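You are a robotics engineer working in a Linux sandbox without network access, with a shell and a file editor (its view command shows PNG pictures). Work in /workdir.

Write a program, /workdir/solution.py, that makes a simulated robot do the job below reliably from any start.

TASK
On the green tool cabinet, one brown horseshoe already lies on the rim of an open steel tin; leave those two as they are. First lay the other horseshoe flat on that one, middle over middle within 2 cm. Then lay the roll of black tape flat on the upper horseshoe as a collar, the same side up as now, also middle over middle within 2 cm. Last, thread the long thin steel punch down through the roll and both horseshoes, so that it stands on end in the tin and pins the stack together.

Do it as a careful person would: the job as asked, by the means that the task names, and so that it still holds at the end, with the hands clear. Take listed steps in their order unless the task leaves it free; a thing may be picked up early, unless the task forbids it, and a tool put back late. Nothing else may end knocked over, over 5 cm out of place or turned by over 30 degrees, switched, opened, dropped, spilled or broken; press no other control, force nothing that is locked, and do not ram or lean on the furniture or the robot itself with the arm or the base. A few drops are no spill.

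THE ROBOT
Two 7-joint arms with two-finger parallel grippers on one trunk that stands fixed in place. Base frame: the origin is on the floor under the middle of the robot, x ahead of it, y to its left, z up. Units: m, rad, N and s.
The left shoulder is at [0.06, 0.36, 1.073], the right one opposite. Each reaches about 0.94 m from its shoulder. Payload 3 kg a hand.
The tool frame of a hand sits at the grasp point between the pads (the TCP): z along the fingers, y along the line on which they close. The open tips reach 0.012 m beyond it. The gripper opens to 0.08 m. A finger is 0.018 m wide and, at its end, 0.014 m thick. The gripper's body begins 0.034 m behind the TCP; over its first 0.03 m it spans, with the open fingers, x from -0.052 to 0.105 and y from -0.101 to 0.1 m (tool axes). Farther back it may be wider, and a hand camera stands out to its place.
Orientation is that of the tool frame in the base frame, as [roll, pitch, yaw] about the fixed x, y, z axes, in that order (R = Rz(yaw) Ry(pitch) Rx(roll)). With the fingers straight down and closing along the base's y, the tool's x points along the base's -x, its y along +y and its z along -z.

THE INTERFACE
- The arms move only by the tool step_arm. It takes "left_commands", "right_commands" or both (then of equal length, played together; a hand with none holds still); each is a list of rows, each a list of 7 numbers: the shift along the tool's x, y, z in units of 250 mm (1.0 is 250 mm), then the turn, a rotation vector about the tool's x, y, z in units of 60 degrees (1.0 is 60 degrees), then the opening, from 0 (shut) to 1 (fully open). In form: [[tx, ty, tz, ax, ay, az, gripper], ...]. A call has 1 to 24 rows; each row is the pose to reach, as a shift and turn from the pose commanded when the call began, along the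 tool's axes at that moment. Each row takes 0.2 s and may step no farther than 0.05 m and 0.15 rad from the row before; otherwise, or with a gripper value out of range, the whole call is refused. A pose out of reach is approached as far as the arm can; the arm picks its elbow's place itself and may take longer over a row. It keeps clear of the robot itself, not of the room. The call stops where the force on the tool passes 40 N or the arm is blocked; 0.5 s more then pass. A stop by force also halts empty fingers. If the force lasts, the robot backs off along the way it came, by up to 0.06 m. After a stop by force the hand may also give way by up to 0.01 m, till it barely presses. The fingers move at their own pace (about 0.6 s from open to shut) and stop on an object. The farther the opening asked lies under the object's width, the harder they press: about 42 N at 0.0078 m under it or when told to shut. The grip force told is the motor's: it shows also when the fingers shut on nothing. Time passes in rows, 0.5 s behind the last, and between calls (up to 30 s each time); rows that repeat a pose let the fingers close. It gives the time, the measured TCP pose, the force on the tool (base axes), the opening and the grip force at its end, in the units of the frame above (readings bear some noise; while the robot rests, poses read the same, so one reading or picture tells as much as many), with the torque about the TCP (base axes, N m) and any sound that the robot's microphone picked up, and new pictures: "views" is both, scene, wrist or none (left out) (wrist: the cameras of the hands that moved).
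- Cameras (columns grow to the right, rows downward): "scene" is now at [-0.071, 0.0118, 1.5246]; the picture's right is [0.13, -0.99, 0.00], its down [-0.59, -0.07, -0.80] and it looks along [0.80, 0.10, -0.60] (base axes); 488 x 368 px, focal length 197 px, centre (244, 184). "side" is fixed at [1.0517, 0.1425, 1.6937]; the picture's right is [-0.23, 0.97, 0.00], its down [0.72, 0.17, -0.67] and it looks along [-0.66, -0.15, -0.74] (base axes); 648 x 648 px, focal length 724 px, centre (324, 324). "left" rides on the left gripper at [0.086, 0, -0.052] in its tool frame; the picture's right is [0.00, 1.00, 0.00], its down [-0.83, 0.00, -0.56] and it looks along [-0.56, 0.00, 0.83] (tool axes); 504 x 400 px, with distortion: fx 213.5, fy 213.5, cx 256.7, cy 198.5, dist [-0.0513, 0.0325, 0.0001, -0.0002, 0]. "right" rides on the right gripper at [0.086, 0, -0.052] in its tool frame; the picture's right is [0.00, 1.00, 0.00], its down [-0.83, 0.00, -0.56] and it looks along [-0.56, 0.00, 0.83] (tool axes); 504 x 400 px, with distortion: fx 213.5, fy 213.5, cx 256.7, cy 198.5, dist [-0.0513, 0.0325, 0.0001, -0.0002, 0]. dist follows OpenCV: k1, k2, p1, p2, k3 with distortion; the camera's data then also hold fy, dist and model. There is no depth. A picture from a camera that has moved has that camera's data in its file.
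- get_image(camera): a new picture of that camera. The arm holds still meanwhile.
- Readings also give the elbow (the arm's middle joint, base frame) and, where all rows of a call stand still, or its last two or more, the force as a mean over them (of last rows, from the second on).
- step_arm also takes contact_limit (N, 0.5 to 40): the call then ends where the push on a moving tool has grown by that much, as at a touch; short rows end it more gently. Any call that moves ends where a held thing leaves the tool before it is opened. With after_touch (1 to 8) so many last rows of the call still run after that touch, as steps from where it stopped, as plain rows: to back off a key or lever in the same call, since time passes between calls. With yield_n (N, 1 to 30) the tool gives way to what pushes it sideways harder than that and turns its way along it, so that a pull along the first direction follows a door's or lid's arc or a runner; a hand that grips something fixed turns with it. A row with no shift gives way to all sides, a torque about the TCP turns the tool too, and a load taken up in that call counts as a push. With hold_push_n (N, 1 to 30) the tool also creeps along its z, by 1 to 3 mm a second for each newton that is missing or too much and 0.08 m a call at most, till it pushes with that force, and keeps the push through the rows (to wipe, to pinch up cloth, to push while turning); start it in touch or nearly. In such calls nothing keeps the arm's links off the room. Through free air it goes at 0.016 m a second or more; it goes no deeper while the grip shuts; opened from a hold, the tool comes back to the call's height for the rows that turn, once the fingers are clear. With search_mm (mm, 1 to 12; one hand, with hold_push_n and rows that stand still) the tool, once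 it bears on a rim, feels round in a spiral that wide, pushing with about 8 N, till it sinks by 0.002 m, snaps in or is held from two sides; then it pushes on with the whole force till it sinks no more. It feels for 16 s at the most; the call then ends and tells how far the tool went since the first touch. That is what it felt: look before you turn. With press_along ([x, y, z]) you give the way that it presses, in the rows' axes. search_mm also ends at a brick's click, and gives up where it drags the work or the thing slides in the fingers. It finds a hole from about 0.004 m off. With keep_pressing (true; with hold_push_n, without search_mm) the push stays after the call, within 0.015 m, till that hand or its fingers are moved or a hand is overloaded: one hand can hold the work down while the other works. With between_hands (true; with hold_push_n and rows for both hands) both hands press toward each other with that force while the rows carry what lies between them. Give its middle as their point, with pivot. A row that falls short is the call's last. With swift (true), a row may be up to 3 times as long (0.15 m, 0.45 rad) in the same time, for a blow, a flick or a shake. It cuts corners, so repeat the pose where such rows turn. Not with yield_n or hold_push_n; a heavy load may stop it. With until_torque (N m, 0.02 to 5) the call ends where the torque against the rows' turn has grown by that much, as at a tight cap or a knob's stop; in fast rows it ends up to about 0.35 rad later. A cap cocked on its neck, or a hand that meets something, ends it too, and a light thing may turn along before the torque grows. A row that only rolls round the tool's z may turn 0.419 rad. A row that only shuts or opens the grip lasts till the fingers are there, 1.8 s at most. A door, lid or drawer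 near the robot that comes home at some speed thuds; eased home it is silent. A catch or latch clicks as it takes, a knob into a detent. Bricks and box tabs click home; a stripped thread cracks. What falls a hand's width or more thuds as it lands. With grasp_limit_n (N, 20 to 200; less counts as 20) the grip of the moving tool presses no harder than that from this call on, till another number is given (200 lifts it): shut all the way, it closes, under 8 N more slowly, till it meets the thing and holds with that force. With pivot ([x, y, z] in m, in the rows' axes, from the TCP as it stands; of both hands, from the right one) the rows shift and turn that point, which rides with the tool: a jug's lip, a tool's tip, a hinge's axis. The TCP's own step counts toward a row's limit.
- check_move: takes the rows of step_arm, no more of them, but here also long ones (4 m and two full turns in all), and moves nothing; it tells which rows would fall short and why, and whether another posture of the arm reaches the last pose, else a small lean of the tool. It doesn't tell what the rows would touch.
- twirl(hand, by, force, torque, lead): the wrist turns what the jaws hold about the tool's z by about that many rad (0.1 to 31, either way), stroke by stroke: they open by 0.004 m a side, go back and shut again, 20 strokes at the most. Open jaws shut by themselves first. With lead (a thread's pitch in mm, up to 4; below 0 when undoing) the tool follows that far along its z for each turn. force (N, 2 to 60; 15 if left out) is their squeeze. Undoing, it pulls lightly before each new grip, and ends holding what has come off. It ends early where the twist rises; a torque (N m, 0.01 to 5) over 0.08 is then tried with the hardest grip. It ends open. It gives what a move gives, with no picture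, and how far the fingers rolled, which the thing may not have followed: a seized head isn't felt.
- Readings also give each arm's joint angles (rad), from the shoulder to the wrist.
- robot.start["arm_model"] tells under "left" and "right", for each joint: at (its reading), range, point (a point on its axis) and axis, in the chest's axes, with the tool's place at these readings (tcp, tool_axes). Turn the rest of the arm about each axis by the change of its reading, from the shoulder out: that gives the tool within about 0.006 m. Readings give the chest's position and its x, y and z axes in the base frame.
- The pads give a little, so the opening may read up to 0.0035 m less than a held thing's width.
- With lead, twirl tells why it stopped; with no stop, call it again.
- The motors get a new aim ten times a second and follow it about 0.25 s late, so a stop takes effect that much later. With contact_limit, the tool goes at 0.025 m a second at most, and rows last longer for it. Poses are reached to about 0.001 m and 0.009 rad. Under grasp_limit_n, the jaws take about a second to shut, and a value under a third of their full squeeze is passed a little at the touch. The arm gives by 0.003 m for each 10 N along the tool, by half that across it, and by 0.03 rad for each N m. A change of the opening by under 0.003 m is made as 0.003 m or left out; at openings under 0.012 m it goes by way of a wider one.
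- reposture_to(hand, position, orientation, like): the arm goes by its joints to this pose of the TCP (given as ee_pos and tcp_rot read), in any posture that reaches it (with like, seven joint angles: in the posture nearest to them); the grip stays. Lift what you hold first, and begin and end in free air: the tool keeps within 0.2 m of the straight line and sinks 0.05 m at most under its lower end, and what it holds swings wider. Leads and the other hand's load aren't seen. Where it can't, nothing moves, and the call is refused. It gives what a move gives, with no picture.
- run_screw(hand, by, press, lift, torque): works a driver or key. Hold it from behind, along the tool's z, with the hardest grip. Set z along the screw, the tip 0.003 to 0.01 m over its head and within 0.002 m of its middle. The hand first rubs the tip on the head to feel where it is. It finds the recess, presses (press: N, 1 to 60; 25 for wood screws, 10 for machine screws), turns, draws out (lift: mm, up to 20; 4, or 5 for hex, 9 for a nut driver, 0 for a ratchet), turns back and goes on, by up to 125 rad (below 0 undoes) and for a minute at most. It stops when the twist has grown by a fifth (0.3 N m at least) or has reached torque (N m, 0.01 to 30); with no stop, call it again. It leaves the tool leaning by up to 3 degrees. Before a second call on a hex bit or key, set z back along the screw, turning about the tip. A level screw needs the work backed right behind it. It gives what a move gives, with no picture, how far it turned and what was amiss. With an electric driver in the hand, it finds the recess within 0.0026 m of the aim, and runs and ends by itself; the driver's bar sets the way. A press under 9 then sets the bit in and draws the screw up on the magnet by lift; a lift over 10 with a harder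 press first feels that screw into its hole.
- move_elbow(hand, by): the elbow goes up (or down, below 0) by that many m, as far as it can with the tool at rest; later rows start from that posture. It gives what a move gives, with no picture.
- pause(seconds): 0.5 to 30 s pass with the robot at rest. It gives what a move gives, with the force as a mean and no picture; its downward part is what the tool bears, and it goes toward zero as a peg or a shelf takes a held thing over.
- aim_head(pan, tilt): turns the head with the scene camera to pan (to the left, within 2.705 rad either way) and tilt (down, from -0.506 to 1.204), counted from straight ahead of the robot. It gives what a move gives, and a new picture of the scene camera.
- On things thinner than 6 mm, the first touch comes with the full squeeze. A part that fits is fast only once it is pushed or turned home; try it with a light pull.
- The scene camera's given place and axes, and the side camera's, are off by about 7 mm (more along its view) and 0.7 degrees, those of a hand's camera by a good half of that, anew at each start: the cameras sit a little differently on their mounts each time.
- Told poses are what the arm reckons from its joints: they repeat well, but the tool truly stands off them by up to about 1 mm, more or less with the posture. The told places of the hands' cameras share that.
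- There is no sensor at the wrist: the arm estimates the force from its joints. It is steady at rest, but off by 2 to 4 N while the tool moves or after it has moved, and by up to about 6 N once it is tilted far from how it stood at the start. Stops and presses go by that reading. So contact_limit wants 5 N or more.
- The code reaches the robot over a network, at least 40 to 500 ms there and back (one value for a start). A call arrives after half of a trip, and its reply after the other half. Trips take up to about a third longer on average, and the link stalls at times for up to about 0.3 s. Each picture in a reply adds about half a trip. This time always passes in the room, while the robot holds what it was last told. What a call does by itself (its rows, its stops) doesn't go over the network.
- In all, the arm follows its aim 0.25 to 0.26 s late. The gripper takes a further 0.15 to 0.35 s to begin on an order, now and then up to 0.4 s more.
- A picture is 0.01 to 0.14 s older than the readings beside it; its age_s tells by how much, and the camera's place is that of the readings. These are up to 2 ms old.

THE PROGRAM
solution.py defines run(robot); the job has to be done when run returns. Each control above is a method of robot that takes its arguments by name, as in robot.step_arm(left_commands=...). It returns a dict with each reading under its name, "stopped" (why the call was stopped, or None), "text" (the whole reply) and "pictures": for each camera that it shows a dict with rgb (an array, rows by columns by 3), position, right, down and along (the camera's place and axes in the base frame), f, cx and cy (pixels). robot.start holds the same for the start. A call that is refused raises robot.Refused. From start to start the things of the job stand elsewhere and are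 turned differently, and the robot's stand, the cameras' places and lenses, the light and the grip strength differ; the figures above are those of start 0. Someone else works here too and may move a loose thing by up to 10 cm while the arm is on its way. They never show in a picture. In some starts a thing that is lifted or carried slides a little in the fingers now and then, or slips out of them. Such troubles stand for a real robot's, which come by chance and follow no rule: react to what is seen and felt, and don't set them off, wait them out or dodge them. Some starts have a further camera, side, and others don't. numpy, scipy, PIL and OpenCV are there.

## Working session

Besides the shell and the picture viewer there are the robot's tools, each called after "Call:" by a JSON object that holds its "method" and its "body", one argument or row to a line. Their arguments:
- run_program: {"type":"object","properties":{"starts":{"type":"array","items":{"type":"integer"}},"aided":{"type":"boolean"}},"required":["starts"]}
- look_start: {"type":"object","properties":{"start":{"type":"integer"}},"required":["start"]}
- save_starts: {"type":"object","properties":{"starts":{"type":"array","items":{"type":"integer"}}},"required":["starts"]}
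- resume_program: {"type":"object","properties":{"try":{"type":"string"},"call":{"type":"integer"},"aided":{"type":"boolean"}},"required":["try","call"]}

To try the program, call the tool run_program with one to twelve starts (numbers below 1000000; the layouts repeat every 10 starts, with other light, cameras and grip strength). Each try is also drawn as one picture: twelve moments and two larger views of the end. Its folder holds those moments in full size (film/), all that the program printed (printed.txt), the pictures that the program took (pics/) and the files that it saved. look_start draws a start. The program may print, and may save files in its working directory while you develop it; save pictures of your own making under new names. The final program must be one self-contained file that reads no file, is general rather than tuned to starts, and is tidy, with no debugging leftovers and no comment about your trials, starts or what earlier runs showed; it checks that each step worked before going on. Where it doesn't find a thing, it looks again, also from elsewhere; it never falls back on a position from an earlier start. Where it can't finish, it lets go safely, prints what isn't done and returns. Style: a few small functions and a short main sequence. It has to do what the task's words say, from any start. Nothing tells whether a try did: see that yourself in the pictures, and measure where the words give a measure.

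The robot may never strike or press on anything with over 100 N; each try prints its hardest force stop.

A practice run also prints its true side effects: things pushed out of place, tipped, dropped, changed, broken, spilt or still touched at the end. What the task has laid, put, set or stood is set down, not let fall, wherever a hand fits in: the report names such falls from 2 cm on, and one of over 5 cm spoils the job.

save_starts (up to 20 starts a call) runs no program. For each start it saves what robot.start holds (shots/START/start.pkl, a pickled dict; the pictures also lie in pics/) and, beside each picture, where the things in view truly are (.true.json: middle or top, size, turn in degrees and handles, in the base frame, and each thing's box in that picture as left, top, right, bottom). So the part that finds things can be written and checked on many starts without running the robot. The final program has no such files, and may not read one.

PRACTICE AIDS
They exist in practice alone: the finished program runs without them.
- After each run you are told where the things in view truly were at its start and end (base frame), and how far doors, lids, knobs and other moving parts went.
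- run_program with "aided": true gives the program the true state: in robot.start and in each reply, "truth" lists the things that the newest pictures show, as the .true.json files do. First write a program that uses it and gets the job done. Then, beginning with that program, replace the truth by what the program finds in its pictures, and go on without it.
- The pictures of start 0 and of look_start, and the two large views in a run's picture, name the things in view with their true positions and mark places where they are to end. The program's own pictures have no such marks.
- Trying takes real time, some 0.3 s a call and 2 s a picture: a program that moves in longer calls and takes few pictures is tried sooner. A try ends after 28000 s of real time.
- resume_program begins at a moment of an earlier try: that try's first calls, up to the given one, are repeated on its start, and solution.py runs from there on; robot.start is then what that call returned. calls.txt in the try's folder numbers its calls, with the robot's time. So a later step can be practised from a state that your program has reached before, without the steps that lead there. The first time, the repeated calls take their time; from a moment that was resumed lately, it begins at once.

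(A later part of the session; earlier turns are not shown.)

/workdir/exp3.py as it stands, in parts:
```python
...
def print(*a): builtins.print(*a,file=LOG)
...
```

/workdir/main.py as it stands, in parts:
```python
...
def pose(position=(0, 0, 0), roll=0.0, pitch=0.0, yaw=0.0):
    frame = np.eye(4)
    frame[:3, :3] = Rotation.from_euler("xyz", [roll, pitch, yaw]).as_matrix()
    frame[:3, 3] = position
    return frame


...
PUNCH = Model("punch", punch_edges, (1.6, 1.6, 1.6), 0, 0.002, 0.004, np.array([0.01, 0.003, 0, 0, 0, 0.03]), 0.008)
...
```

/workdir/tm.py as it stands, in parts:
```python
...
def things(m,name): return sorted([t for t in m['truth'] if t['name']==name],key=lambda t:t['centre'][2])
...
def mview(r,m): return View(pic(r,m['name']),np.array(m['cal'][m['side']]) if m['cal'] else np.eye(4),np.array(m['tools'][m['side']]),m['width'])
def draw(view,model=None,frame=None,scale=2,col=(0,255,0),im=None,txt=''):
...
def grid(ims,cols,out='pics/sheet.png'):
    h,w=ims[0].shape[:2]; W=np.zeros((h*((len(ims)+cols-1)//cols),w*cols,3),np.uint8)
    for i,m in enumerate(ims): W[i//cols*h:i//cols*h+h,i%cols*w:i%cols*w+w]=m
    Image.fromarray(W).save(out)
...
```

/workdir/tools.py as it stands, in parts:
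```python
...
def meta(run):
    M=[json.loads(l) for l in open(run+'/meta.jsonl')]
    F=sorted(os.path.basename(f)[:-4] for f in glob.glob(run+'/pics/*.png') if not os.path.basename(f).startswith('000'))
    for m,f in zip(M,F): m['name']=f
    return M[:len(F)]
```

```bash
cd /workdir && cat debug.py tm.py key.sh summ.py && ./key.sh runs/009_start25 80 | cut -c1-220 | head -80
```

```text
# ================= development logging only
import json as _json, time as _time, sys as _sys, traceback as _tb
_LOG = open('log.txt', 'w', buffering=1); _META = open('meta.jsonl', 'w', buffering=1)
_T = {'truth': [], 'last': {}, 'bench': None}
def _log(*a): print(*a, file=_LOG)
def _v(F): return None if F is None else np.r_[F[:3, 3] * 1000, np.degrees(Rotation.from_matrix(F[:3, :3]).as_euler('xyz'))].round(1).tolist()
def _callers():
    f = _sys._getframe(2); out = []
    while f and len(out) < 8:
        if not f.f_code.co_name.startswith(('_', '<')): out.append(f.f_code.co_name)
        f = f.f_back
    return '<'.join(o for o in out if o not in ('run', 'persist'))[:60]
class _Spy:
    def __init__(s, robot): s.robot = robot; s.start = robot.start; s.Refused = robot.Refused; s.n = 0; s.last = dict(robot.start)
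    def __getattr__(s, name):
        def _call(**kw):
            s.n += 1
            try: r = getattr(s.robot, name)(**kw)
            except Exception as e:
                _log(s.n, name, 'REFUSED', str(e)[:300]); raise
            h = kw.get('camera') or kw.get('hand') or ('left' if 'left_commands' in kw else 'right')
            who = _callers()
            if name == 'check_move': _log(s.n, h[0], 'check', r['text'][:200].replace('\n', ' ')); return r
            out = r; s.last.update(r); r = dict(s.last)
            _log(s.n, h[0], who, r['clock'], r[h + '_ee_pos'], r[h + '_tcp_rot'], 'F', r[h + '_wrist_force'], 'w', r[h + '_width'], 'q', r[h + '_joint angles'], ('STOP ' + r['stopped'][:120]) if r['stopped'] else '')
            extra = [l for l in r['text'].split('\n') if not l.startswith(('left_', 'right_', 'clock', 'chest', 'head', 'stopped', 'left joints allow', 'right joints allow'))]
            if extra and name != 'get_image': _log('      EXTRA', extra)
            if name == 'get_image':
                b = _T['bench']
                _META.write(_json.dumps(dict(n=s.n, side=h, tag=who, truth=r.get('truth', []), width=r[h + '_width'],
                    tools={k: pose(r[k + '_ee_pos'], *r[k + '_tcp_rot']).tolist() for k in ('left', 'right')},
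                    cal={a.side: a.correction.tolist() for a in b.arms} if b else None)) + '\n')
            for x in r.get('truth', []):
                if 'size' not in x or 'drawer' in x['name']: continue
                v = np.r_[x['centre'], x['yaw'] / 1000, x['tilt'] / 1000]; L = _T['last'].setdefault(x['name'], [])
                if not any(np.abs(o - v).max() <= .0015 for o in L):
                    tool = pose(r[h + '_ee_pos'], *r[h + '_tcp_rot'])
                    _log('        T', x['name'], x['centre'], x['yaw'], x['tilt'], ('inhand %s' % (carry(inv(tool), x['centre']) * 1000).round(1)) if .008 < r[h + '_width'] < .027 else ''); L.append(v); _k = 2 if x['name'] == 'horseshoe' else 1
                    while len(L) > _k: L.pop(0 if _k == 1 else int(np.argmin([np.abs(o - v)[:3].max() if abs(o[2] - v[2]) < .003 or abs(o[2] - 1.024) > .003 else 9 for o in L[:-1]])))
            return out
        return _call
def _wrap(name, show):
    old = globals()[name]
    def _new(*a, **k):
        t = _time.process_time(); r = old(*a, **k); _log('   *', name, show(r, *a, **k), 'cpu %.1f' % (_time.process_time() - t)); return r
    globals()[name] = _new
def _w(F): return None if F is None else np.r_[F[:3, 3] * 1000, np.degrees([tilt(F), heading(F[:3, 0])])].round().astype(int).tolist()
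_wrap('confirmed', lambda r, views, model, frame, least: (model.name, 'yes' if r else 'NO', _w(frame), [round(float(v.shows(model, frame)), 2) for v in views], round(float(merit(views, model, frame)), 3)))
_wrap('hand_eye', lambda r, *a: (_v(r[0]), _v(r[1])))
_wrap('inspect', lambda r, bench: ([m.name for m in r], {k: _w(f) for k, f in bench.places.items()}))
_wrap('drift', lambda r, *a: (r * 1000).round(1).tolist())
_wrap('ring_in_hand', lambda r, bench, arm, model, held, gripped: (_v(r), 'same' if r is held else 'SLID from %s' % _v(held)))
_wrap('punch_in_hand', lambda r, bench, arm, held, *a: (_v(r), 'KEPT' if r is held else ''))
_wrap('choose', lambda r, *a: (r[0].side, _v(r[1]), _v(r[2][-1])))
_old_recover = recover
def recover(bench, arm):
    e = _sys.exc_info()[1]
    if e is not _T.get('e'): _log('TROUBLE', e, [f.name for f in _tb.extract_tb(_sys.exc_info()[2]) if f.name not in ('_new', 'require')][1:])
    _T['e'] = e
    return _old_recover(bench, arm)
_old_init = Bench.__init__
def _init(s, robot): _old_init(s, robot); _T['bench'] = s
Bench.__init__ = _init
_old_run = run
def run(robot): _old_run(_Spy(robot))
from tools import *
import importlib, main
from main import *
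np.set_printoptions(precision=4,suppress=True,linewidth=170)
def vec(F): return np.r_[F[:3,3]*1000,np.degrees(Rotation.from_matrix(F[:3,:3]).as_euler('xyz'))].round(1)
def things(m,name): return sorted([t for t in m['truth'] if t['name']==name],key=lambda t:t['centre'][2])
def shoe_frame(t): return pose(np.array(t['centre'])+.004*UP,yaw=rad(t['yaw']+90))@pose([-.0065,0,0])
def mview(r,m): return View(pic(r,m['name']),np.array(m['cal'][m['side']]) if m['cal'] else np.eye(4),np.array(m['tools'][m['side']]),m['width'])
def draw(view,model=None,frame=None,scale=2,col=(0,255,0),im=None,txt=''):
    if im is None:
        im=view.lens['rgb'].copy(); im[view.hidden>0,2]//=2
        im=cv2.resize(im,None,fx=scale,fy=scale,interpolation=cv2.INTER_CUBIC)
    if model:
        P,_=model.edges(view.eye(frame)); u,v=view.pixels(carry(inv(view.frame)@frame,P))
        for a,b in zip(u,v):
            if abs(a)<2000 and abs(b)<2000: cv2.circle(im,(int((a+.5)*scale),int((b+.5)*scale)),1,col,-1)
    cv2.putText(im,txt,(3,14),0,.45,(255,255,0)); return im
def crop(view,im,point,half=80,scale=2,txt=''):
    u,v=view.pixels(carry(inv(view.frame),np.array(point))); u=int(u*scale); v=int(v*scale); h=half*scale
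    im=cv2.copyMakeBorder(im,4*h,4*h,4*h,4*h,0); u=int(np.clip(u,-2*h,im.shape[1]-6*h)); v=int(np.clip(v,-2*h,im.shape[0]-6*h))
    im=im[v+3*h:v+5*h,u+3*h:u+5*h].copy(); cv2.putText(im,txt,(3,14),0,.45,(255,255,0)); return im
def grid(ims,cols,out='pics/sheet.png'):
    h,w=ims[0].shape[:2]; W=np.zeros((h*((len(ims)+cols-1)//cols),w*cols,3),np.uint8)
    for i,m in enumerate(ims): W[i//cols*h:i//cols*h+h,i%cols*w:i%cols*w+w]=m
    Image.fromarray(W).save(out)
def show(r,ns,cols=3,scale=1):
    M={m['n']:m for m in meta(r)}
    grid([draw(mview(r,M[n]),scale=scale,txt='%d %s'%(n,M[n]['tag'][5:40])) for n in ns],cols)
def surveys(r):
    M=[m for m in meta(r) if 'survey' in m['tag'] and 'get_bearings' not in m['tag']]
    return [(a,b) for a,b in zip(M,M[1:]) if a['side']=='left' and b['side']=='right' and b['n']-a['n']<4]
def both(a,b,name):
    T=things(a,name) 
    return T if len(T)>=len(things(b,name)) else things(b,name)
R8=sorted(glob.glob('runs/008_*'))+['runs/007_start20']
def fake(r):
    """a Bench for a run, with the true tray and base"""
    M=meta(r); b=Bench.__new__(Bench); b.places=dict.fromkeys(["base","horseshoe","roll","punch"]); b.posts={}; b.setbacks=0; b.threaded=False
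    p=[t for m in M[:8] for t in things(m,'hot punch')][0]
    b.tray=pose([p['centre'][0]+.125,p['centre'][1],.96]); b.middle=b.tray[:3,3]
    base=max([t for m in M[:4] for t in things(m,'horseshoe')],key=lambda t:t['centre'][2])
    b.note(SHOE,shoe_frame(base),'base'); b.survey=lambda:None
    b.posts['measure']=b.middle+[.139,-.22,.07]+np.r_[0.033 * circle(14), 0.012 * circle(4)]
    return b
#!/bin/bash
# key.sh run [from] [to]: the key lines of a log
awk -v a=${2:-0} -v b=${3:-9999} '/^[0-9]+ /{n=$1} n>=a && n<=b' $1/log.txt | sed -E 's/ \[[-0-9., ]*\] \[[-0-9., ]*\] F \[[-0-9., ]*\]//; s/ q \[[-0-9., ]*\]//; s/ cpu [0-9.]*//; s/, 0.0, 0.0,/,/; s/STOP stopped in row ([0-9]+) \([a-z]* hand\): (.{22}).*/STOP\1 \2/; s/ +/ /g' | grep -v "survey<\|make_room\|calibrate<\| look<\|every row" | cut -c1-${W:-150}
"""one-line verdicts from the logs of runs"""
import sys,glob,re,json,numpy as np
for r in [r for a in sys.argv[1:] for r in sorted(glob.glob('runs/'+a),key=lambda r:int(r.split('start')[1]))]:
    L=open(r+'/log.txt').read().split('\n'); M=[json.loads(l) for l in open(r+'/meta.jsonl')]
    T={}
    for m in M:
        for n in ('horseshoe','duct tape','hot punch','offcut tin'):
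            t=sorted([t for t in m['truth'] if t['name']==n],key=lambda t:t['centre'][2])
            if len(t)==(2 if n=='horseshoe' else 1): T[n]=t
    ring=lambda t: np.array(t['centre'][:2])-.0065*np.array([-np.sin(np.radians(t['yaw'])),np.cos(np.radians(t['yaw']))])
    lo,up=T['horseshoe']; roll=T['duct tape'][0]; p=T['hot punch'][0]; d=lambda a,b:1000*np.linalg.norm(np.subtract(a[:2],b[:2]))
    ev=[]; n=0
    for l in L:
        if re.match(r'\d+ ',l): n=int(l.split()[0])
        if l.startswith('TROUBLE'): ev.append('%d:%s@%s'%(n,l[8:l.index('[')].strip()[:26],'/'.join(eval(l[l.index('['):])[:2])))
        if 'SLID' in l: ev.append('%d:slid'%n)
        if '* drift' in l and re.search(r'[1-9]',l.split('cpu')[0]): ev.append('%d:drift'%n)
        if 'REFUSED' in l: ev.append('%d:REFUSED'%n)
    arms=''.join(l.split("'")[1][0] for l in L if '* choose' in l)
    print(r[5:],open(r+'/printed.txt').read().strip()[:8],arms,'shoe %.0f/%.0f z%.3f roll %.0f z%.3f punch %.0f z%.3f lean %d'%(d(ring(lo),ring(up)),d(lo['centre'],up['centre']),up['centre'][2],d(roll['centre'],ring(up)),roll['centre'][2],d(p['centre'],T['offcut tin'][0]['centre']),p['centre'][2],p['tilt']),*ev)
80 l move<travel<park<choose<thread 147.4 w 0.0798 
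 * choose ('right', [495.2, -19.6, 976.8, 180.0, -35.0, -0.1], [608.9, -64.8, 1143.3, 180.0, 55.0, -116.3])
82 r move<travel<pick<thread 153.0 w 0.0439 
83 r move<travel<pick<thread 155.7 w 0.0439 
 * confirmed ('punch', 'yes', [549, -20, 968, 0, 0], [0.82], 0.593)
85 r move<travel<pick<thread 157.0 w 0.0439 
 * confirmed ('punch', 'yes', [528, -20, 968, 0, 0], [0.74], 0.47)
TROUBLE it has moved ['thread', 'pick']
87 r grip<release<recover<recover 158.3 w 0.0439 
88 r move<release<recover<recover 159.7 w 0.0439 
89 r move<travel<park<recover<recover 165.1 w 0.0798 
90 r move<travel<park<recover<recover 167.0 w 0.0798 
 * confirmed ('punch', 'yes', [555, -19, 968, 0, 0], [0.97, 0.92], 0.746)
 * inspect (['punch'], {'base': [744, -5, 1028, 0, -99], 'horseshoe': [746, -6, 1036, 0, -98], 'roll': [745, -3, 1084, 0, 7], 'punch': [555, -19, 968,
95 l move<travel<park<choose<thread 177.0 w 0.0798 
 * choose ('right', [495.0, -19.6, 976.8, 180.0, -35.0, 0.1], [608.8, -64.5, 1143.3, 180.0, 55.0, -116.2])
97 r move<travel<pick<thread 182.6 w 0.0439 
98 r move<travel<pick<thread 185.0 w 0.0439 
 * confirmed ('punch', 'yes', [549, -20, 968, 0, 0], [0.8], 0.579)
100 r move<travel<pick<thread 186.3 w 0.0439 
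 * confirmed ('punch', 'yes', [528, -20, 968, 0, 0], [0.72], 0.46)
TROUBLE it has moved ['thread', 'pick']
102 r grip<release<recover<recover 187.6 w 0.0439 
103 r move<release<recover<recover 189.0 w 0.0439 
104 r move<travel<park<recover<recover 194.5 w 0.0798 
105 r move<travel<park<recover<recover 196.3 w 0.0798 
 * confirmed ('punch', 'yes', [555, -20, 968, 0, 0], [0.98, 0.97], 0.785)
 * inspect (['punch'], {'base': [744, -5, 1028, 0, -99], 'horseshoe': [746, -6, 1036, 0, -98], 'roll': [745, -3, 1084, 0, 89], 'punch': [555, -20, 968
110 l move<travel<park<choose<thread 206.8 w 0.0798 
 * choose ('right', [495.0, -19.7, 976.8, 180.0, -35.0, 0.1], [608.7, -64.6, 1143.3, 180.0, 55.0, -116.3])
112 r move<travel<pick<thread 212.3 w 0.0439 
113 r move<travel<pick<thread 215.0 w 0.0439 
 * confirmed ('punch', 'yes', [544, -20, 968, 0, 0], [0.79], 0.555)
115 r move<travel<pick<thread 216.3 w 0.0439 
 * confirmed ('punch', 'yes', [529, -20, 968, 0, 0], [0.75], 0.488)
TROUBLE it has moved ['thread', 'pick']
117 r grip<release<recover<recover 217.6 w 0.0439 
118 r move<release<recover<recover 219.3 w 0.0439 
119 r move<travel<park<recover<recover 224.7 w 0.0798 
120 r move<travel<park<recover<recover 226.5 w 0.0798 
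 * confirmed ('punch', 'yes', [555, -20, 968, 0, 0], [0.98, 0.93], 0.749)
 * inspect (['punch'], {'base': [744, -5, 1028, 0, -99], 'horseshoe': [746, -6, 1036, 0, -98], 'roll': [745, -4, 1084, 0, -38], 'punch': [555, -20, 96
125 l move<travel<park<choose<thread 237.1 w 0.0798 
 * choose ('right', [495.4, -19.6, 976.8, 180.0, -35.0, -0.0], [607.9, -176.5, 1143.3, -180.0, 55.0, -126.0])
127 r move<travel<pick<thread 242.6 w 0.0439 
128 r move<travel<pick<thread 245.2 w 0.0439 
 * confirmed ('punch', 'yes', [549, -20, 968, 0, 0], [0.82], 0.613)
130 r move<travel<pick<thread 246.6 w 0.0439 
 * confirmed ('punch', 'yes', [528, -20, 968, 0, 0], [0.75], 0.469)
TROUBLE it has moved ['thread', 'pick']
132 r grip<release<recover<recover 247.9 w 0.0439 
133 r move<release<recover<recover 249.3 w 0.0439 
134 r move<travel<park<recover<recover 254.8 w 0.0798 
135 r move<travel<park<recover<recover 256.6 w 0.0798 
 * confirmed ('punch', 'yes', [555, -20, 968, 0, 0], [0.98, 0.97], 0.773)
 * inspect (['punch'], {'base': [744, -5, 1028, 0, -99], 'horseshoe': [746, -6, 1036, 0, -98], 'roll': [745, -4, 1084, 0, -178], 'punch': [555, -20, 9
140 r move<travel<park<choose<thread 267.9 w 0.0798 
 * choose ('left', [495.4, -19.8, 976.8, 180.0, -35.0, -0.0], [572.7, -11.7, 1143.3, 180.0, 55.0, 108.6])
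142 l move<travel<pick<thread 274.3 w 0.0437 
143 l move<travel<pick<thread 276.5 w 0.0437 
 * confirmed ('punch', 'yes', [550, -19, 968, 0, 0], [0.8], 0.612)
145 l move<travel<pick<thread 278.0 w 0.0437 
 * confirmed ('punch', 'yes', [537, -19, 968, 0, 0], [0.76], 0.537)
147 l pick<thread 280.2 w 0.0437 
148 l pick<thread 281.5 w 0.0437 
149 l grip<pick<thread 283.1 w 0.0156 
150 l move<thread 288.6 w 0.0156 
 T hot punch [0.58, -0.046, 1.067] -81.0 18 inhand [45.2 0.6 43.4]
151 l move<thread 291.0 w 0.0156 
 T hot punch [0.575, -0.019, 1.081] -44.0 1 inhand [45.7 0.2 42.6]
152 r move<travel<watch<punch_in_hand<thread 292.8 w 0.0798 
 * punch_in_hand ([35.9, -0.4, 34.8, -179.6, -34.1, -0.2], '')
154 l move<thread 297.1 w 0.0156 
 T hot punch [0.763, 0.004, 1.195] -36.0 8 inhand [45.4 -0.3 42.9]
155 r move<travel<watch<punch_in_hand<thread 299.0 w 0.0798 
 * punch_in_hand ([40.6, -0.5, 42.6, -179.5, -37.9, -0.2], '')
157 l move<thread 300.4 w 0.0156 
 T hot punch [0.761, 0.007, 1.204] -37.0 9 inhand [45.8 -0.2 43.1]
158 l set_down<thread 305.8 w 0.0156 
 T hot punch [0.762, 0.008, 1.134] -37.0 9 inhand [45.4 -0. 42.9]
```

```bash
cd /workdir && cat > t23.py <<'E'
from tm import *
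r='runs/009_start25'; M={m['n']:m for m in meta(r)}
ims=[]
for n in (84,86,144,146):
    m=M[n]; v=mview(r,m); t=things(m,'hot punch'); print(n,t)
    F=pose([.555,-.02,.968]); im=draw(v,PUNCH,F,scale=2); 
    ims.append(im)
grid(ims,2)
E
python t23.py; grep -h "confirmed ('punch'" -B1 runs/00[89]*/log.txt | grep -A1 "pick<thread" | grep confirmed | cut -c1-90
```

```text
84 [{'name': 'hot punch', 'centre': [0.555, -0.02, 0.968], 'size': [0.016, 0.016, 0.19], 'yaw': -90.0, 'tilt': 90, 'foot_top_z': [0.957, 0.979]}]
86 [{'name': 'hot punch', 'centre': [0.555, -0.02, 0.968], 'size': [0.016, 0.016, 0.19], 'yaw': -90.0, 'tilt': 90, 'foot_top_z': [0.957, 0.979]}]
144 [{'name': 'hot punch', 'centre': [0.555, -0.02, 0.968], 'size': [0.016, 0.016, 0.19], 'yaw': -90.0, 'tilt': 90, 'foot_top_z': [0.957, 0.979]}]
146 [{'name': 'hot punch', 'centre': [0.555, -0.02, 0.968], 'size': [0.016, 0.016, 0.19], 'yaw': -90.0, 'tilt': 90, 'foot_top_z': [0.957, 0.979]}]
   * confirmed ('punch', 'yes', [551.9, 30.3, 968.2, 0.0, 0.0, -0.2], [0.88], 0.683) cpu 0
   * confirmed ('punch', 'yes', [552.0, 30.7, 968.2, 0.0, 0.0, -0.1], [0.91], 0.634) cpu 0
   * confirmed ('punch', 'yes', [501.3, 80.4, 968.3, 0.0, 0.0, 0.1], [0.92], 0.645) cpu 0.
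   * confirmed ('punch', 'yes', [502.1, 80.4, 968.3, 0.0, 0.0, 0.1], [0.88], 0.6) cpu 0.0
   * confirmed ('punch', 'yes', [501.2, 80.5, 967.2, 0.0, 0.0, -0.1], [0.85], 0.622) cpu 0
   * confirmed ('punch', 'yes', [501.3, 80.4, 967.2, 0.0, 0.0, 0.0], [0.84], 0.589) cpu 0.
   * confirmed ('punch', 'yes', [501.3, 81.1, 968.6, 0.0, 0.0, 0.1], [0.82], 0.606) cpu 0.
   * confirmed ('punch', 'yes', [504.0, 81.1, 968.6, 0.0, 0.0, 0.1], [0.84], 0.588) cpu 0.
   * confirmed ('punch', 'yes', [549.7, 79.4, 967.9, 0.0, 0.0, -0.3], [0.88], 0.679) cpu 0
   * confirmed ('punch', 'yes', [549.5, 79.6, 967.9, 0.0, 0.0, -0.1], [0.94], 0.643) cpu 0
   * confirmed ('punch', 'NO', [773.9, 504.6, 967.9, 0.0, 0.0, -90.8], [0.3], 0.127) cpu 0
   * confirmed ('punch', 'yes', [498.7, 30.6, 967.4, 0.0, 0.0, 0.2], [0.88], 0.616) cpu 0.
   * confirmed ('punch', 'yes', [499.2, 30.5, 967.4, 0.0, 0.0, 0.3], [0.8], 0.539) cpu 0.0
   * confirmed ('punch', 'yes', [554, 31, 968, 0, 0], [0.93], 0.686) cpu 0.0
   * confirmed ('punch', 'yes', [539, 31, 968, 0, 0], [0.83], 0.561) cpu 0.0
   * confirmed ('punch', 'yes', [555, 31, 968, 0, 0], [0.68], 0.472) cpu 0.0
   * confirmed ('punch', 'yes', [554, 30, 968, 0, 0], [0.72], 0.453) cpu 0.0
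   * confirmed ('punch', 'yes', [549, -20, 968, 0, 0], [0.82], 0.593) cpu 0.0
   * confirmed ('punch', 'yes', [528, -20, 968, 0, 0], [0.74], 0.47) cpu 0.0
   * confirmed ('punch', 'yes', [549, -20, 968, 0, 0], [0.8], 0.579) cpu 0.0
   * confirmed ('punch', 'yes', [528, -20, 968, 0, 0], [0.72], 0.46) cpu 0.0
   * confirmed ('punch', 'yes', [544, -20, 968, 0, 0], [0.79], 0.555) cpu 0.0
   * confirmed ('punch', 'yes', [529, -20, 968, 0, 0], [0.75], 0.488) cpu 0.0
   * confirmed ('punch', 'yes', [549, -20, 968, 0, 0], [0.82], 0.613) cpu 0.0
   * confirmed ('punch', 'yes', [528, -20, 968, 0, 0], [0.75], 0.469) cpu 0.0
   * confirmed ('punch', 'yes', [550, -19, 968, 0, 0], [0.8], 0.612) cpu 0.0
   * confirmed ('punch', 'yes', [537, -19, 968, 0, 0], [0.76], 0.537) cpu 0.0
   * confirmed ('punch', 'yes', [494, 30, 967, 0, 0], [0.75], 0.571) cpu 0.0
   * confirmed ('punch', 'yes', [487, 30, 967, 0, 0], [0.78], 0.478) cpu 0.0
   * confirmed ('punch', 'yes', [507, 81, 967, 0, 0], [0.83], 0.625) cpu 0.0
   * confirmed ('punch', 'yes', [502, 80, 967, 0, 0], [0.88], 0.613) cpu 0.0
   * confirmed ('punch', 'yes', [550, 81, 967, 0, 0], [0.84], 0.64) cpu 0.0
   * confirmed ('punch', 'yes', [538, 81, 967, 0, 0], [0.84], 0.55) cpu 0.0
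   * confirmed ('punch', 'yes', [505, 81, 969, 0, 0], [0.77], 0.593) cpu 0.0
   * confirmed ('punch', 'yes', [488, 80, 969, 0, 0], [0.74], 0.549) cpu 0.0
   * confirmed ('punch', 'yes', [505, 80, 968, 0, 0], [0.88], 0.665) cpu 0.0
   * confirmed ('punch', 'yes', [490, 80, 968, 0, 0], [0.85], 0.543) cpu 0.0
```

View /workdir/pics/sheet.png

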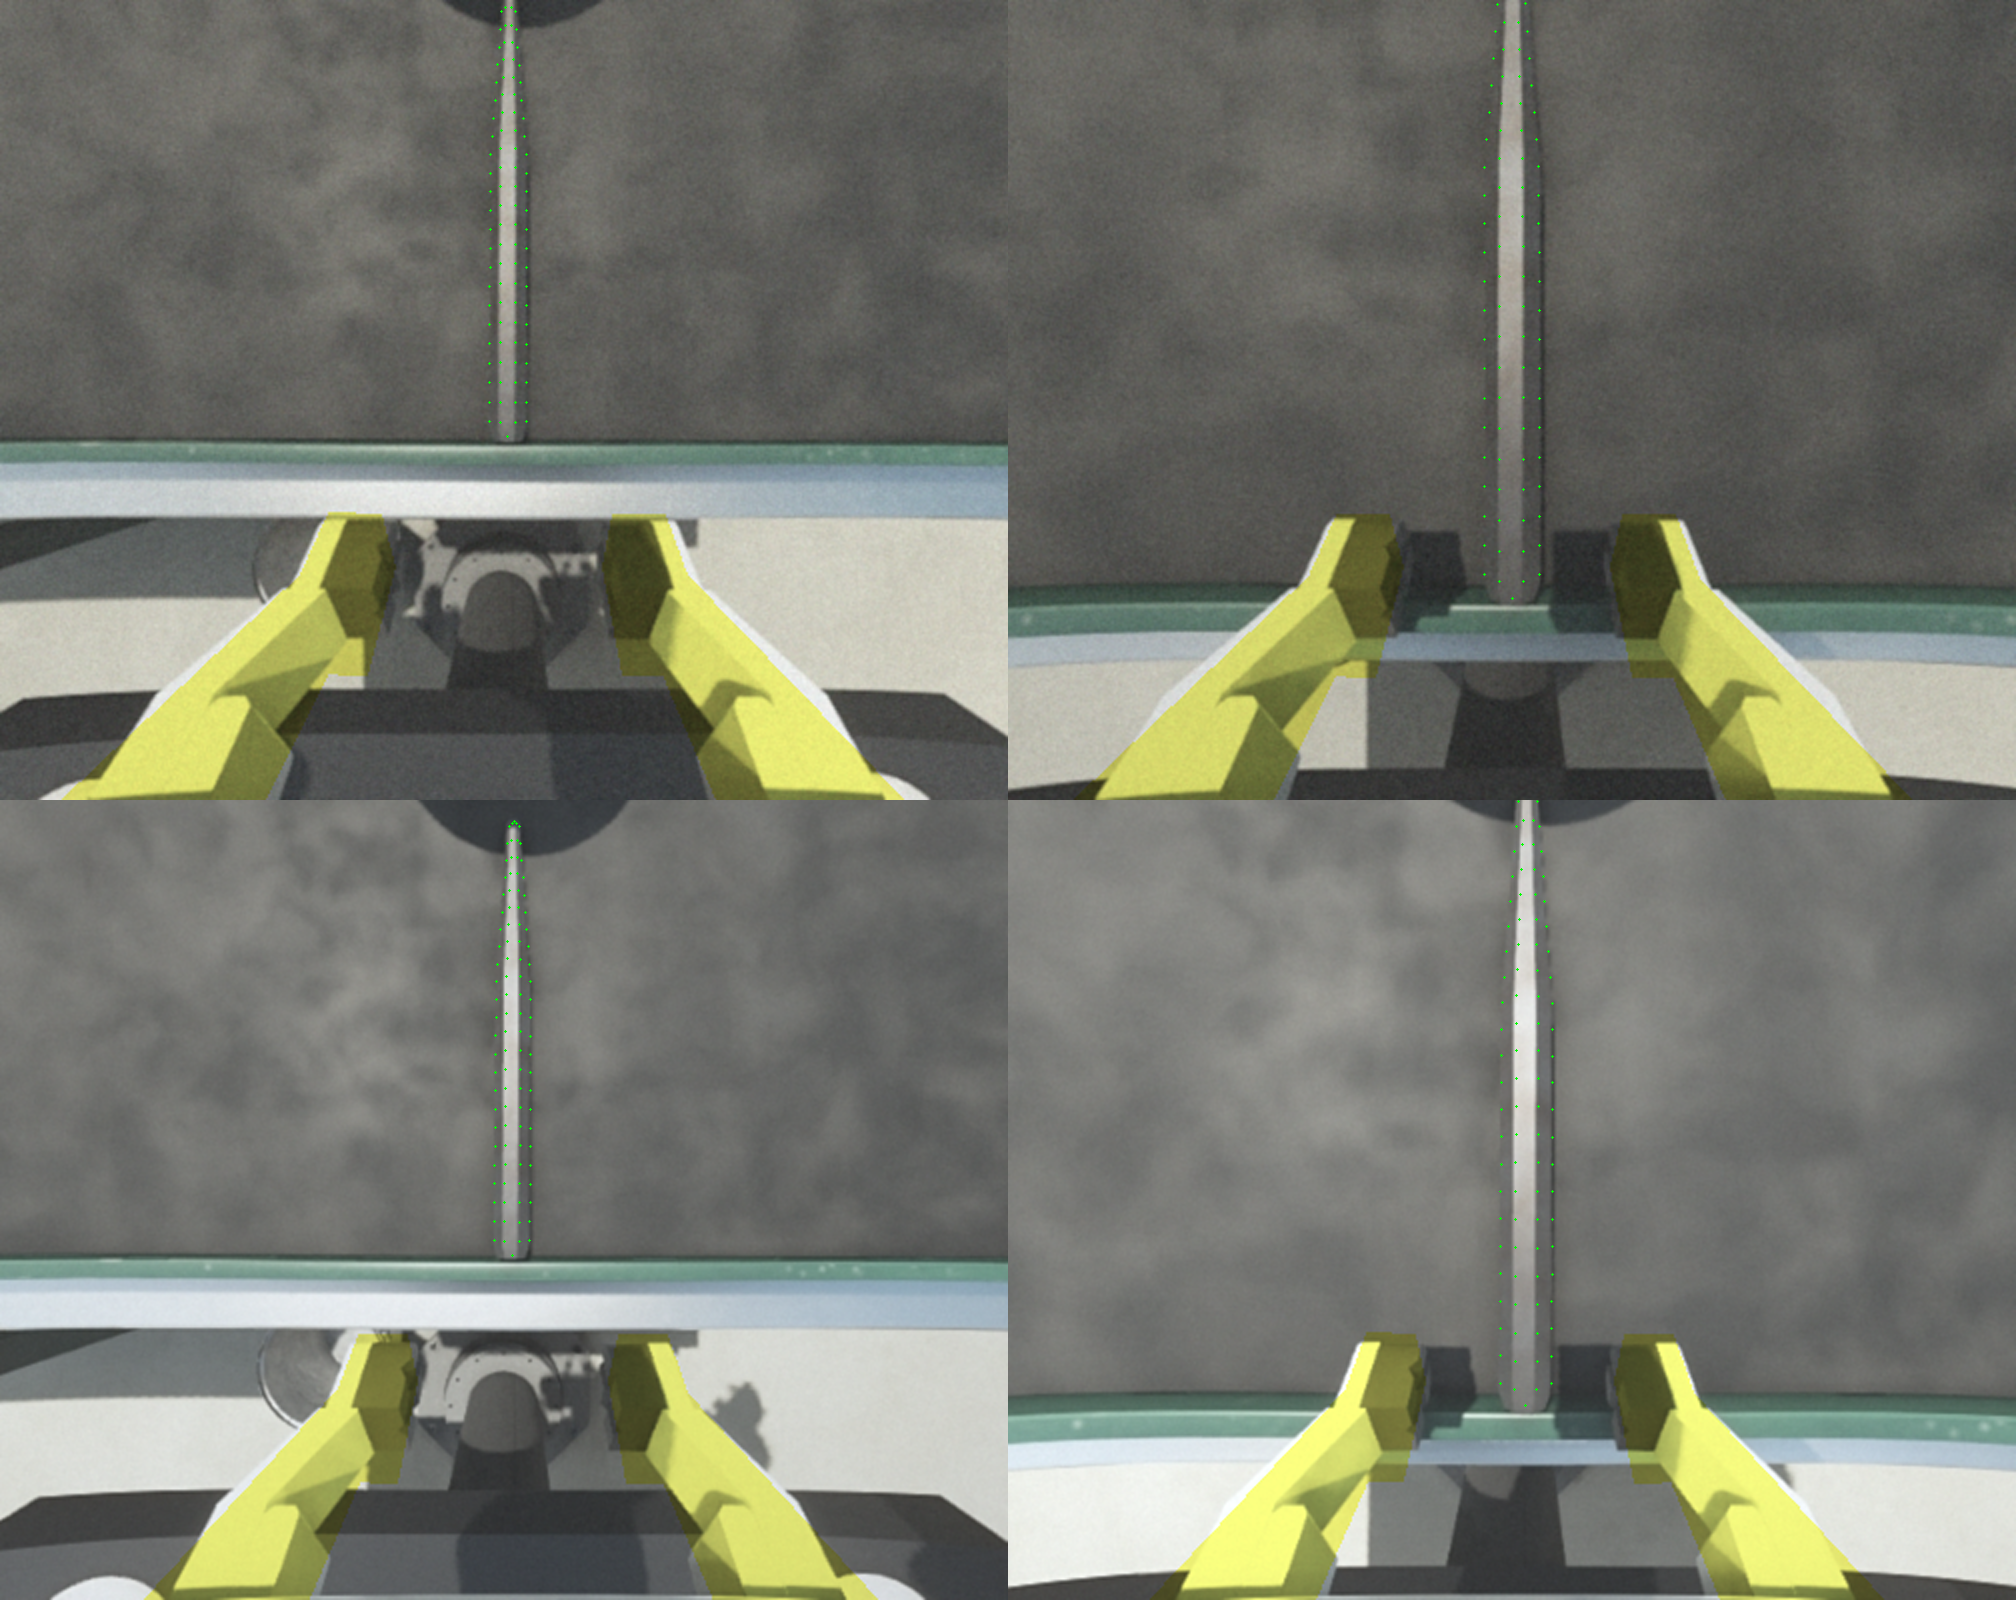

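```bash
cd /workdir && ./key.sh runs/009_start25 157 | cut -c1-170 | head -30; echo; ./key.sh runs/009_start29 54 64 | cut -c1-150; echo; for s in 21 23 25 28 29 30 32 34; do echo == $s; grep -h "ring_in_hand \|T horseshoe.*inhand\|T duct.*inhand\|TROUBLE" runs/009_start$s/log.txt | grep -v "move<\|look<\|inhand \[ *-\?[0-9]\{3\}" | sed -E 's/ +/ /g; s/ cpu.*//' | cut -c1-140 | head -14; done
```

```text
157 l move<thread 300.4 w 0.0156 
 T hot punch [0.761, 0.007, 1.204] -37.0 9 inhand [45.8 -0.2 43.1]
158 l set_down<thread 305.8 w 0.0156 
 T hot punch [0.762, 0.008, 1.134] -37.0 9 inhand [45.4 -0. 42.9]
159 l set_down<thread 311.2 w 0.0156 
 T hot punch [0.762, 0.008, 1.063] -37.0 9 inhand [45.6 -0. 42.8]
160 l set_down<thread 313.8 w 0.0156 STOP9 the force on the tool 
 T hot punch [0.762, 0.008, 1.058] -37.0 9 inhand [45.5 0.4 43.2]
161 l grip<release<thread 317.2 w 0.0551 
 T duct tape [0.747, -0.004, 1.06] 20.0 0 
 T hot punch [0.753, -0.023, 1.055] -27.0 18 
162 l move<release<thread 318.6 w 0.0551 
 * confirmed ('punch', 'NO', [868, 199, 968, 0, 88], [0.21, 0.16], 0.09)
 * inspect ([], {'base': [744, -5, 1028, 0, -99], 'horseshoe': [746, -6, 1036, 0, -98], 'roll': [746, -4, 1084, 0, 11], 'punch': None})

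 * confirmed ('horseshoe', 'NO', [782, -190, 967, 0, -46], [0.38, 0.26], 0.156)
 * confirmed ('horseshoe', 'NO', [771, -142, 990, 10, 172], [0.39, 0.3], 0.173)
 * confirmed ('horseshoe', 'yes', [661, 80, 1035, 0, 3], [0.95, 1.0], 0.509)
 * confirmed ('punch', 'yes', [504, 81, 967, 0, -1], [0.91, 0.9], 0.651)
 * inspect (['roll', 'punch'], {'base': [661, 81, 1027, 0, 1], 'horseshoe': [661, 80, 1035, 0, 3], 'roll': [758, 346, 1007, 0, -74], 'punch': [504, 81
57 r move<travel<park<choose<lay 129.2 w 0.0801 
 * choose ('left', [710.8, 349.1, 990.9, 180.0, 0.0, 86.1], [613.4, 81.0, 1066.9, 180.0, 0.0, 88.3])
59 l move<travel<pick<lay 134.0 w 0.0439 
 * confirmed ('roll', 'yes', [758, 347, 1007, 0, -74], [0.96], 0.803)
61 l move<travel<pick<lay 136.2 w 0.0439 
 T duct tape [0.726, 0.312, 0.984] 122.0 0 
 T duct tape [0.717, 0.302, 0.984] 122.0 0 
 * confirmed ('roll', 'NO', [759, 336, 1007, 0, -74], [0.18], 0.045)
TROUBLE it has moved ['lay', 'pick']
63 l grip<release<recover<recover 138.4 w 0.0439 
64 l move<release<recover<recover 140.4 w 0.0439 

== 21
 T horseshoe [0.646, -0.226, 0.964] -71.0 0 inhand [ 1.5 -45.4 9.1]
 T horseshoe [0.643, -0.223, 1.049] -75.0 9 inhand [ 4.5 -45.7 11.7]
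 * ring_in_hand ([6.3, -51.8, 8.2, -171.5, -2.5, 115.4], 'SLID from [2.8, -53.5, 5.5, 179.9, 0.1, 111.3]')
 T horseshoe [0.69, -0.126, 1.052] 90.0 2 inhand [ 5.2 -45.5 11.7]
 T horseshoe [0.683, -0.111, 1.053] 104.0 1 inhand [ 5.1 -46.3 11.1]
 * ring_in_hand ([6.3, -51.8, 8.2, -171.5, -2.5, 115.4], 'same')
 T horseshoe [0.734, 0.02, 1.052] 105.0 1 inhand [ 4.8 -45.9 11.8]
 T horseshoe [0.736, 0.018, 1.041] 104.0 1 inhand [ 5.6 -46. 11. ]
 T horseshoe [0.736, 0.019, 1.032] 104.0 0 inhand [ 5.4 -45.9 11.4]
 T duct tape [0.79, 0.17, 1.095] -72.0 0 inhand [ 0.8 47.6 8.4]
 * ring_in_hand ([-0.2, 47.9, -14.8, -179.7, 0.3, -9.9], 'same')
 T duct tape [0.785, 0.156, 1.095] -80.0 0 inhand [ 0.7 47.5 8.5]
 * ring_in_hand ([-0.2, 47.9, -14.8, -179.7, 0.3, -9.9], 'same')
 T duct tape [0.744, 0.022, 1.096] -80.0 0 inhand [ 0.7 47.6 8.6]
== 23
 T horseshoe [0.71, -0.168, 0.964] -12.0 0 inhand [ -4.1 -46.6 10. ]
 T horseshoe [0.709, -0.168, 1.046] -12.0 2 inhand [ -3.7 -46. 15.6]
TROUBLE it is sliding out of the fingers ['lay', 'ring_in_hand']
 T horseshoe [0.71, -0.168, 0.99] -12.0 2 inhand [ -3.4 -46.3 14.7]
 T horseshoe [0.709, -0.168, 0.966] -12.0 2 inhand [ -3.8 -46.1 15.4]
 T horseshoe [0.71, -0.168, 0.964] -12.0 0 inhand [ -4.5 -46.5 14.4]
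 T horseshoe [0.707, -0.167, 0.964] -14.0 0 inhand [ -0.7 -46.9 10.3]
 T horseshoe [0.707, -0.167, 1.051] -14.0 0 inhand [ -1. -46.3 10.5]
 * ring_in_hand ([4.0, -49.2, 7.0, 179.4, 0.2, 144.5], 'SLID from [3.0, -52.2, 5.9, 179.8, 0.2, 141.6]')
 T horseshoe [0.712, -0.122, 1.054] 71.0 0 inhand [ -0.4 -45.4 9.9]
 * ring_in_hand ([4.0, -49.2, 7.0, 179.4, 0.2, 144.5], 'same')
 T horseshoe [0.733, 0.016, 1.052] 71.0 1 inhand [ -0.7 -45.9 10.5]
 T horseshoe [0.735, 0.017, 1.041] 71.0 1 inhand [ -0.6 -46. 10.6]
 T horseshoe [0.734, 0.018, 1.032] 71.0 0 inhand [ -1.3 -45.6 10.5]
== 25
 T horseshoe [0.707, -0.227, 0.964] -6.0 0 inhand [ -1. -46. 10.2]
 T horseshoe [0.707, -0.228, 1.052] -6.0 0 inhand [ -1.6 -46.6 10.6]
 * ring_in_hand ([-5.1, -51.7, 8.0, 178.6, 0.2, 65.7], 'SLID from [-2.6, -54.4, 5.9, 179.9, 0.0, 68.7]')
 T horseshoe [0.716, -0.147, 1.049] 142.0 1 inhand [ -4.3 -46.5 14.7]
 * ring_in_hand ([-5.1, -51.7, 8.0, 178.6, 0.2, 65.7], 'same')
 T horseshoe [0.739, -0.008, 1.051] 142.0 1 inhand [ -4.3 -45.5 14.5]
 T horseshoe [0.739, -0.008, 1.037] 142.0 1 inhand [ -4.4 -46.4 15. ]
 T horseshoe [0.739, -0.008, 1.032] 142.0 0 inhand [ -4.6 -46.1 14.2]
 T duct tape [0.779, 0.153, 0.984] 31.0 0 inhand [ 1.1 46.9 8.6]
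 T duct tape [0.778, 0.152, 1.094] 31.0 0 inhand [ 0.3 46.4 8.4]
 * ring_in_hand ([-0.8, 48.0, -15.7, 179.8, 0.2, -59.9], 'same')
 T duct tape [0.774, 0.134, 1.096] 21.0 0 inhand [ 1.4 46.6 8.1]
 * ring_in_hand ([-0.8, 48.0, -15.7, 179.8, 0.2, -59.9], 'same')
 T duct tape [0.745, -0.004, 1.096] 20.0 0 inhand [ 1.5 46.6 8.6]
== 28
 T horseshoe [0.644, -0.129, 1.052] 161.0 0 inhand [ 0.3 46.5 9. ]
 * ring_in_hand ([-0.1, 54.4, 6.0, 179.7, 0.1, -90.1], 'same')
 T horseshoe [0.641, -0.118, 1.052] 140.0 0 inhand [ 0.5 45.9 9.5]
 * ring_in_hand ([-0.1, 54.4, 6.0, 179.7, 0.1, -90.1], 'same')
 T horseshoe [0.677, 0.017, 1.052] 139.0 0 inhand [ 0.3 46.2 9.4]
 T horseshoe [0.676, 0.018, 1.041] 140.0 0 inhand [ 0.9 46.6 9.6]
 T horseshoe [0.676, 0.017, 1.032] 140.0 0 inhand [-0.2 46.4 9.5]
 T duct tape [0.697, 0.218, 1.094] 17.0 0 inhand [ 1.4 47.4 7.9]
 * ring_in_hand ([-0.5, 48.0, -15.9, -179.9, 0.5, 30.0], 'same')
 T duct tape [0.691, 0.162, 1.095] 18.0 0 inhand [ 1. 47.8 8. ]
 * ring_in_hand ([-0.5, 48.0, -15.9, -179.9, 0.5, 30.0], 'same')
 T duct tape [0.682, 0.025, 1.094] 19.0 1 inhand [ 1.7 47.4 7.5]
 T duct tape [0.681, 0.024, 1.068] 18.0 0 inhand [ 0.9 47.1 7.8]
 T duct tape [0.681, 0.023, 1.06] 18.0 0 inhand [ 0.4 47.5 8.1]
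== 29
 T horseshoe [0.541, -0.152, 0.964] -43.0 0 inhand [ -3.7 -46.4 9.3]
 T horseshoe [0.542, -0.152, 1.05] -42.0 1 inhand [ -4.9 -45.9 9.9]
 * ring_in_hand ([-0.5, -49.8, 6.8, 179.8, 0.6, 128.2], 'SLID from [3.1, -52.6, 6.4, -179.9, 0.1, 131.9]')
 T horseshoe [0.6, -0.041, 1.052] -69.0 0 inhand [ -4.1 -46.1 9.8]
 * ring_in_hand ([-0.5, -49.8, 6.8, 179.8, 0.6, 128.2], 'same')
 T horseshoe [0.668, 0.081, 1.051] -69.0 0 inhand [ -4.8 -46.3 10. ]
 T horseshoe [0.667, 0.082, 1.04] -69.0 0 inhand [ -4.5 -46.1 10.2]
 T horseshoe [0.667, 0.082, 1.032] -69.0 0 inhand [ -4.8 -46. 12.8]
TROUBLE it has moved ['lay', 'pick']
 T duct tape [0.717, 0.305, 0.984] 126.0 0 inhand [ -0.7 -46.9 6.5]
 T duct tape [0.717, 0.305, 1.095] 126.0 0 inhand [ -0.5 -47. 6.7]
 * ring_in_hand ([-2.5, -46.3, -16.1, 179.7, 0.2, -125.9], 'SLID from [0.8, -47.7, -16.4, 179.8, -0.0, -129.7]')
 T duct tape [0.693, 0.214, 1.095] 114.0 0 inhand [ -0.6 -47.2 6.6]
 * ring_in_hand ([-2.5, -46.3, -16.1, 179.7, 0.2, -125.9], 'same')
== 30
 T horseshoe [0.516, -0.127, 0.964] 41.0 0 inhand [ 1.2 46.4 8.6]
 T horseshoe [0.519, -0.126, 1.05] 45.0 8 inhand [ 3.4 46.3 10.8]
 * ring_in_hand ([5.9, 51.3, 8.2, 171.9, -1.6, -114.6], 'SLID from [2.2, 53.6, 5.5, -179.8, -0.3, -111.0]')
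 T horseshoe [0.572, -0.089, 1.052] 43.0 0 inhand [ 3.4 46.6 10.8]
 * ring_in_hand ([5.9, 51.3, 8.2, 171.9, -1.6, -114.6], 'same')
 T horseshoe [0.685, -0.005, 1.053] 44.0 0 inhand [ 3.7 46.1 11. ]
 T horseshoe [0.685, -0.006, 1.04] 43.0 0 inhand [ 3.5 46.6 11.5]
 T horseshoe [0.685, -0.005, 1.032] 43.0 0 inhand [ 4.6 46.1 11.2]
 T duct tape [0.657, 0.246, 0.984] -97.0 0 inhand [-1. 47.3 8.2]
 T duct tape [0.657, 0.247, 1.094] -97.0 0 inhand [-1. 47.4 8.6]
 * ring_in_hand ([0.3, 47.9, -14.9, -179.7, -0.1, 50.0], 'same')
 T duct tape [0.672, 0.128, 1.095] -97.0 0 inhand [-0.5 46.7 8.3]
 * ring_in_hand ([0.3, 47.9, -14.9, -179.7, -0.1, 50.0], 'same')
 T duct tape [0.69, -0.01, 1.096] -97.0 0 inhand [-0.7 46.7 7.6]
== 32
 T horseshoe [0.479, -0.174, 0.964] 43.0 0 inhand [-1.3 46. 10.3]
 T horseshoe [0.479, -0.175, 1.052] 43.0 0 inhand [-1.8 46.5 9.9]
 * ring_in_hand ([1.1, 51.0, 8.3, -179.9, 0.9, -138.3], 'SLID from [4.1, 52.2, 5.4, 180.0, -0.1, -141.8]')
 T horseshoe [0.532, -0.141, 1.054] -82.0 1 inhand [-1.3 46.7 10.1]
 * ring_in_hand ([1.1, 51.0, 8.3, -179.9, 0.9, -138.3], 'same')
 T horseshoe [0.632, -0.043, 1.056] -83.0 1 inhand [-1. 46.6 10.3]
 T horseshoe [0.633, -0.043, 1.042] -83.0 1 inhand [-2.1 46.5 10.9]
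 T horseshoe [0.633, -0.043, 1.033] -82.0 1 inhand [-1.6 46. 10.2]
 T duct tape [0.641, 0.284, 1.095] -124.0 1 inhand [-0.3 46.6 8.4]
 * ring_in_hand ([-0.3, 47.2, -16.3, 180.0, 0.1, 89.8], 'same')
 T duct tape [0.634, 0.098, 1.094] -121.0 0 inhand [ 0.8 47.4 8.7]
 * ring_in_hand ([-0.3, 47.2, -16.3, 180.0, 0.1, 89.8], 'same')
 T duct tape [0.628, -0.041, 1.094] -121.0 0 inhand [ 0.7 46.9 9.3]
 T duct tape [0.628, -0.042, 1.068] -121.0 0 inhand [-0.1 47.5 9. ]
== 34
 T horseshoe [0.469, -0.158, 0.964] 107.0 0 inhand [ 7.6 -52. 9.9]
 T horseshoe [0.474, -0.159, 1.045] 111.0 16 inhand [ 2.9 -52.4 16.1]
TROUBLE it is sliding out of the fingers ['lay', 'ring_in_hand']
 T horseshoe [0.474, -0.159, 0.988] 111.0 15 inhand [ 2.1 -52. 16. ]
 T horseshoe [0.473, -0.159, 0.969] 111.0 5 inhand [ 4. -52.6 13.5]
 T horseshoe [0.473, -0.159, 0.964] 111.0 0 inhand [ 3.9 -52.7 11. ]
 T horseshoe [0.473, -0.156, 0.964] 111.0 0 inhand [ 10.9 -52.5 9. ]
 T horseshoe [0.471, -0.156, 1.051] 110.0 1 inhand [ 12.6 -52.7 10. ]
 * ring_in_hand ([3.5, -51.8, 5.5, 179.7, 0.1, -28.2], 'same')
 T horseshoe [0.59, -0.061, 1.05] -107.0 2 inhand [ 12.8 -52.9 10.1]
 * ring_in_hand ([3.5, -51.8, 5.5, 179.7, 0.1, -28.2], 'same')
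 T horseshoe [0.687, 0.039, 1.051] -107.0 1 inhand [ 12.6 -52.3 10.8]
 T horseshoe [0.688, 0.039, 1.039] -107.0 1 inhand [ 12.8 -52.8 9.7]
 T horseshoe [0.689, 0.039, 1.032] -107.0 0 inhand [ 12.3 -53. 10. ]
```

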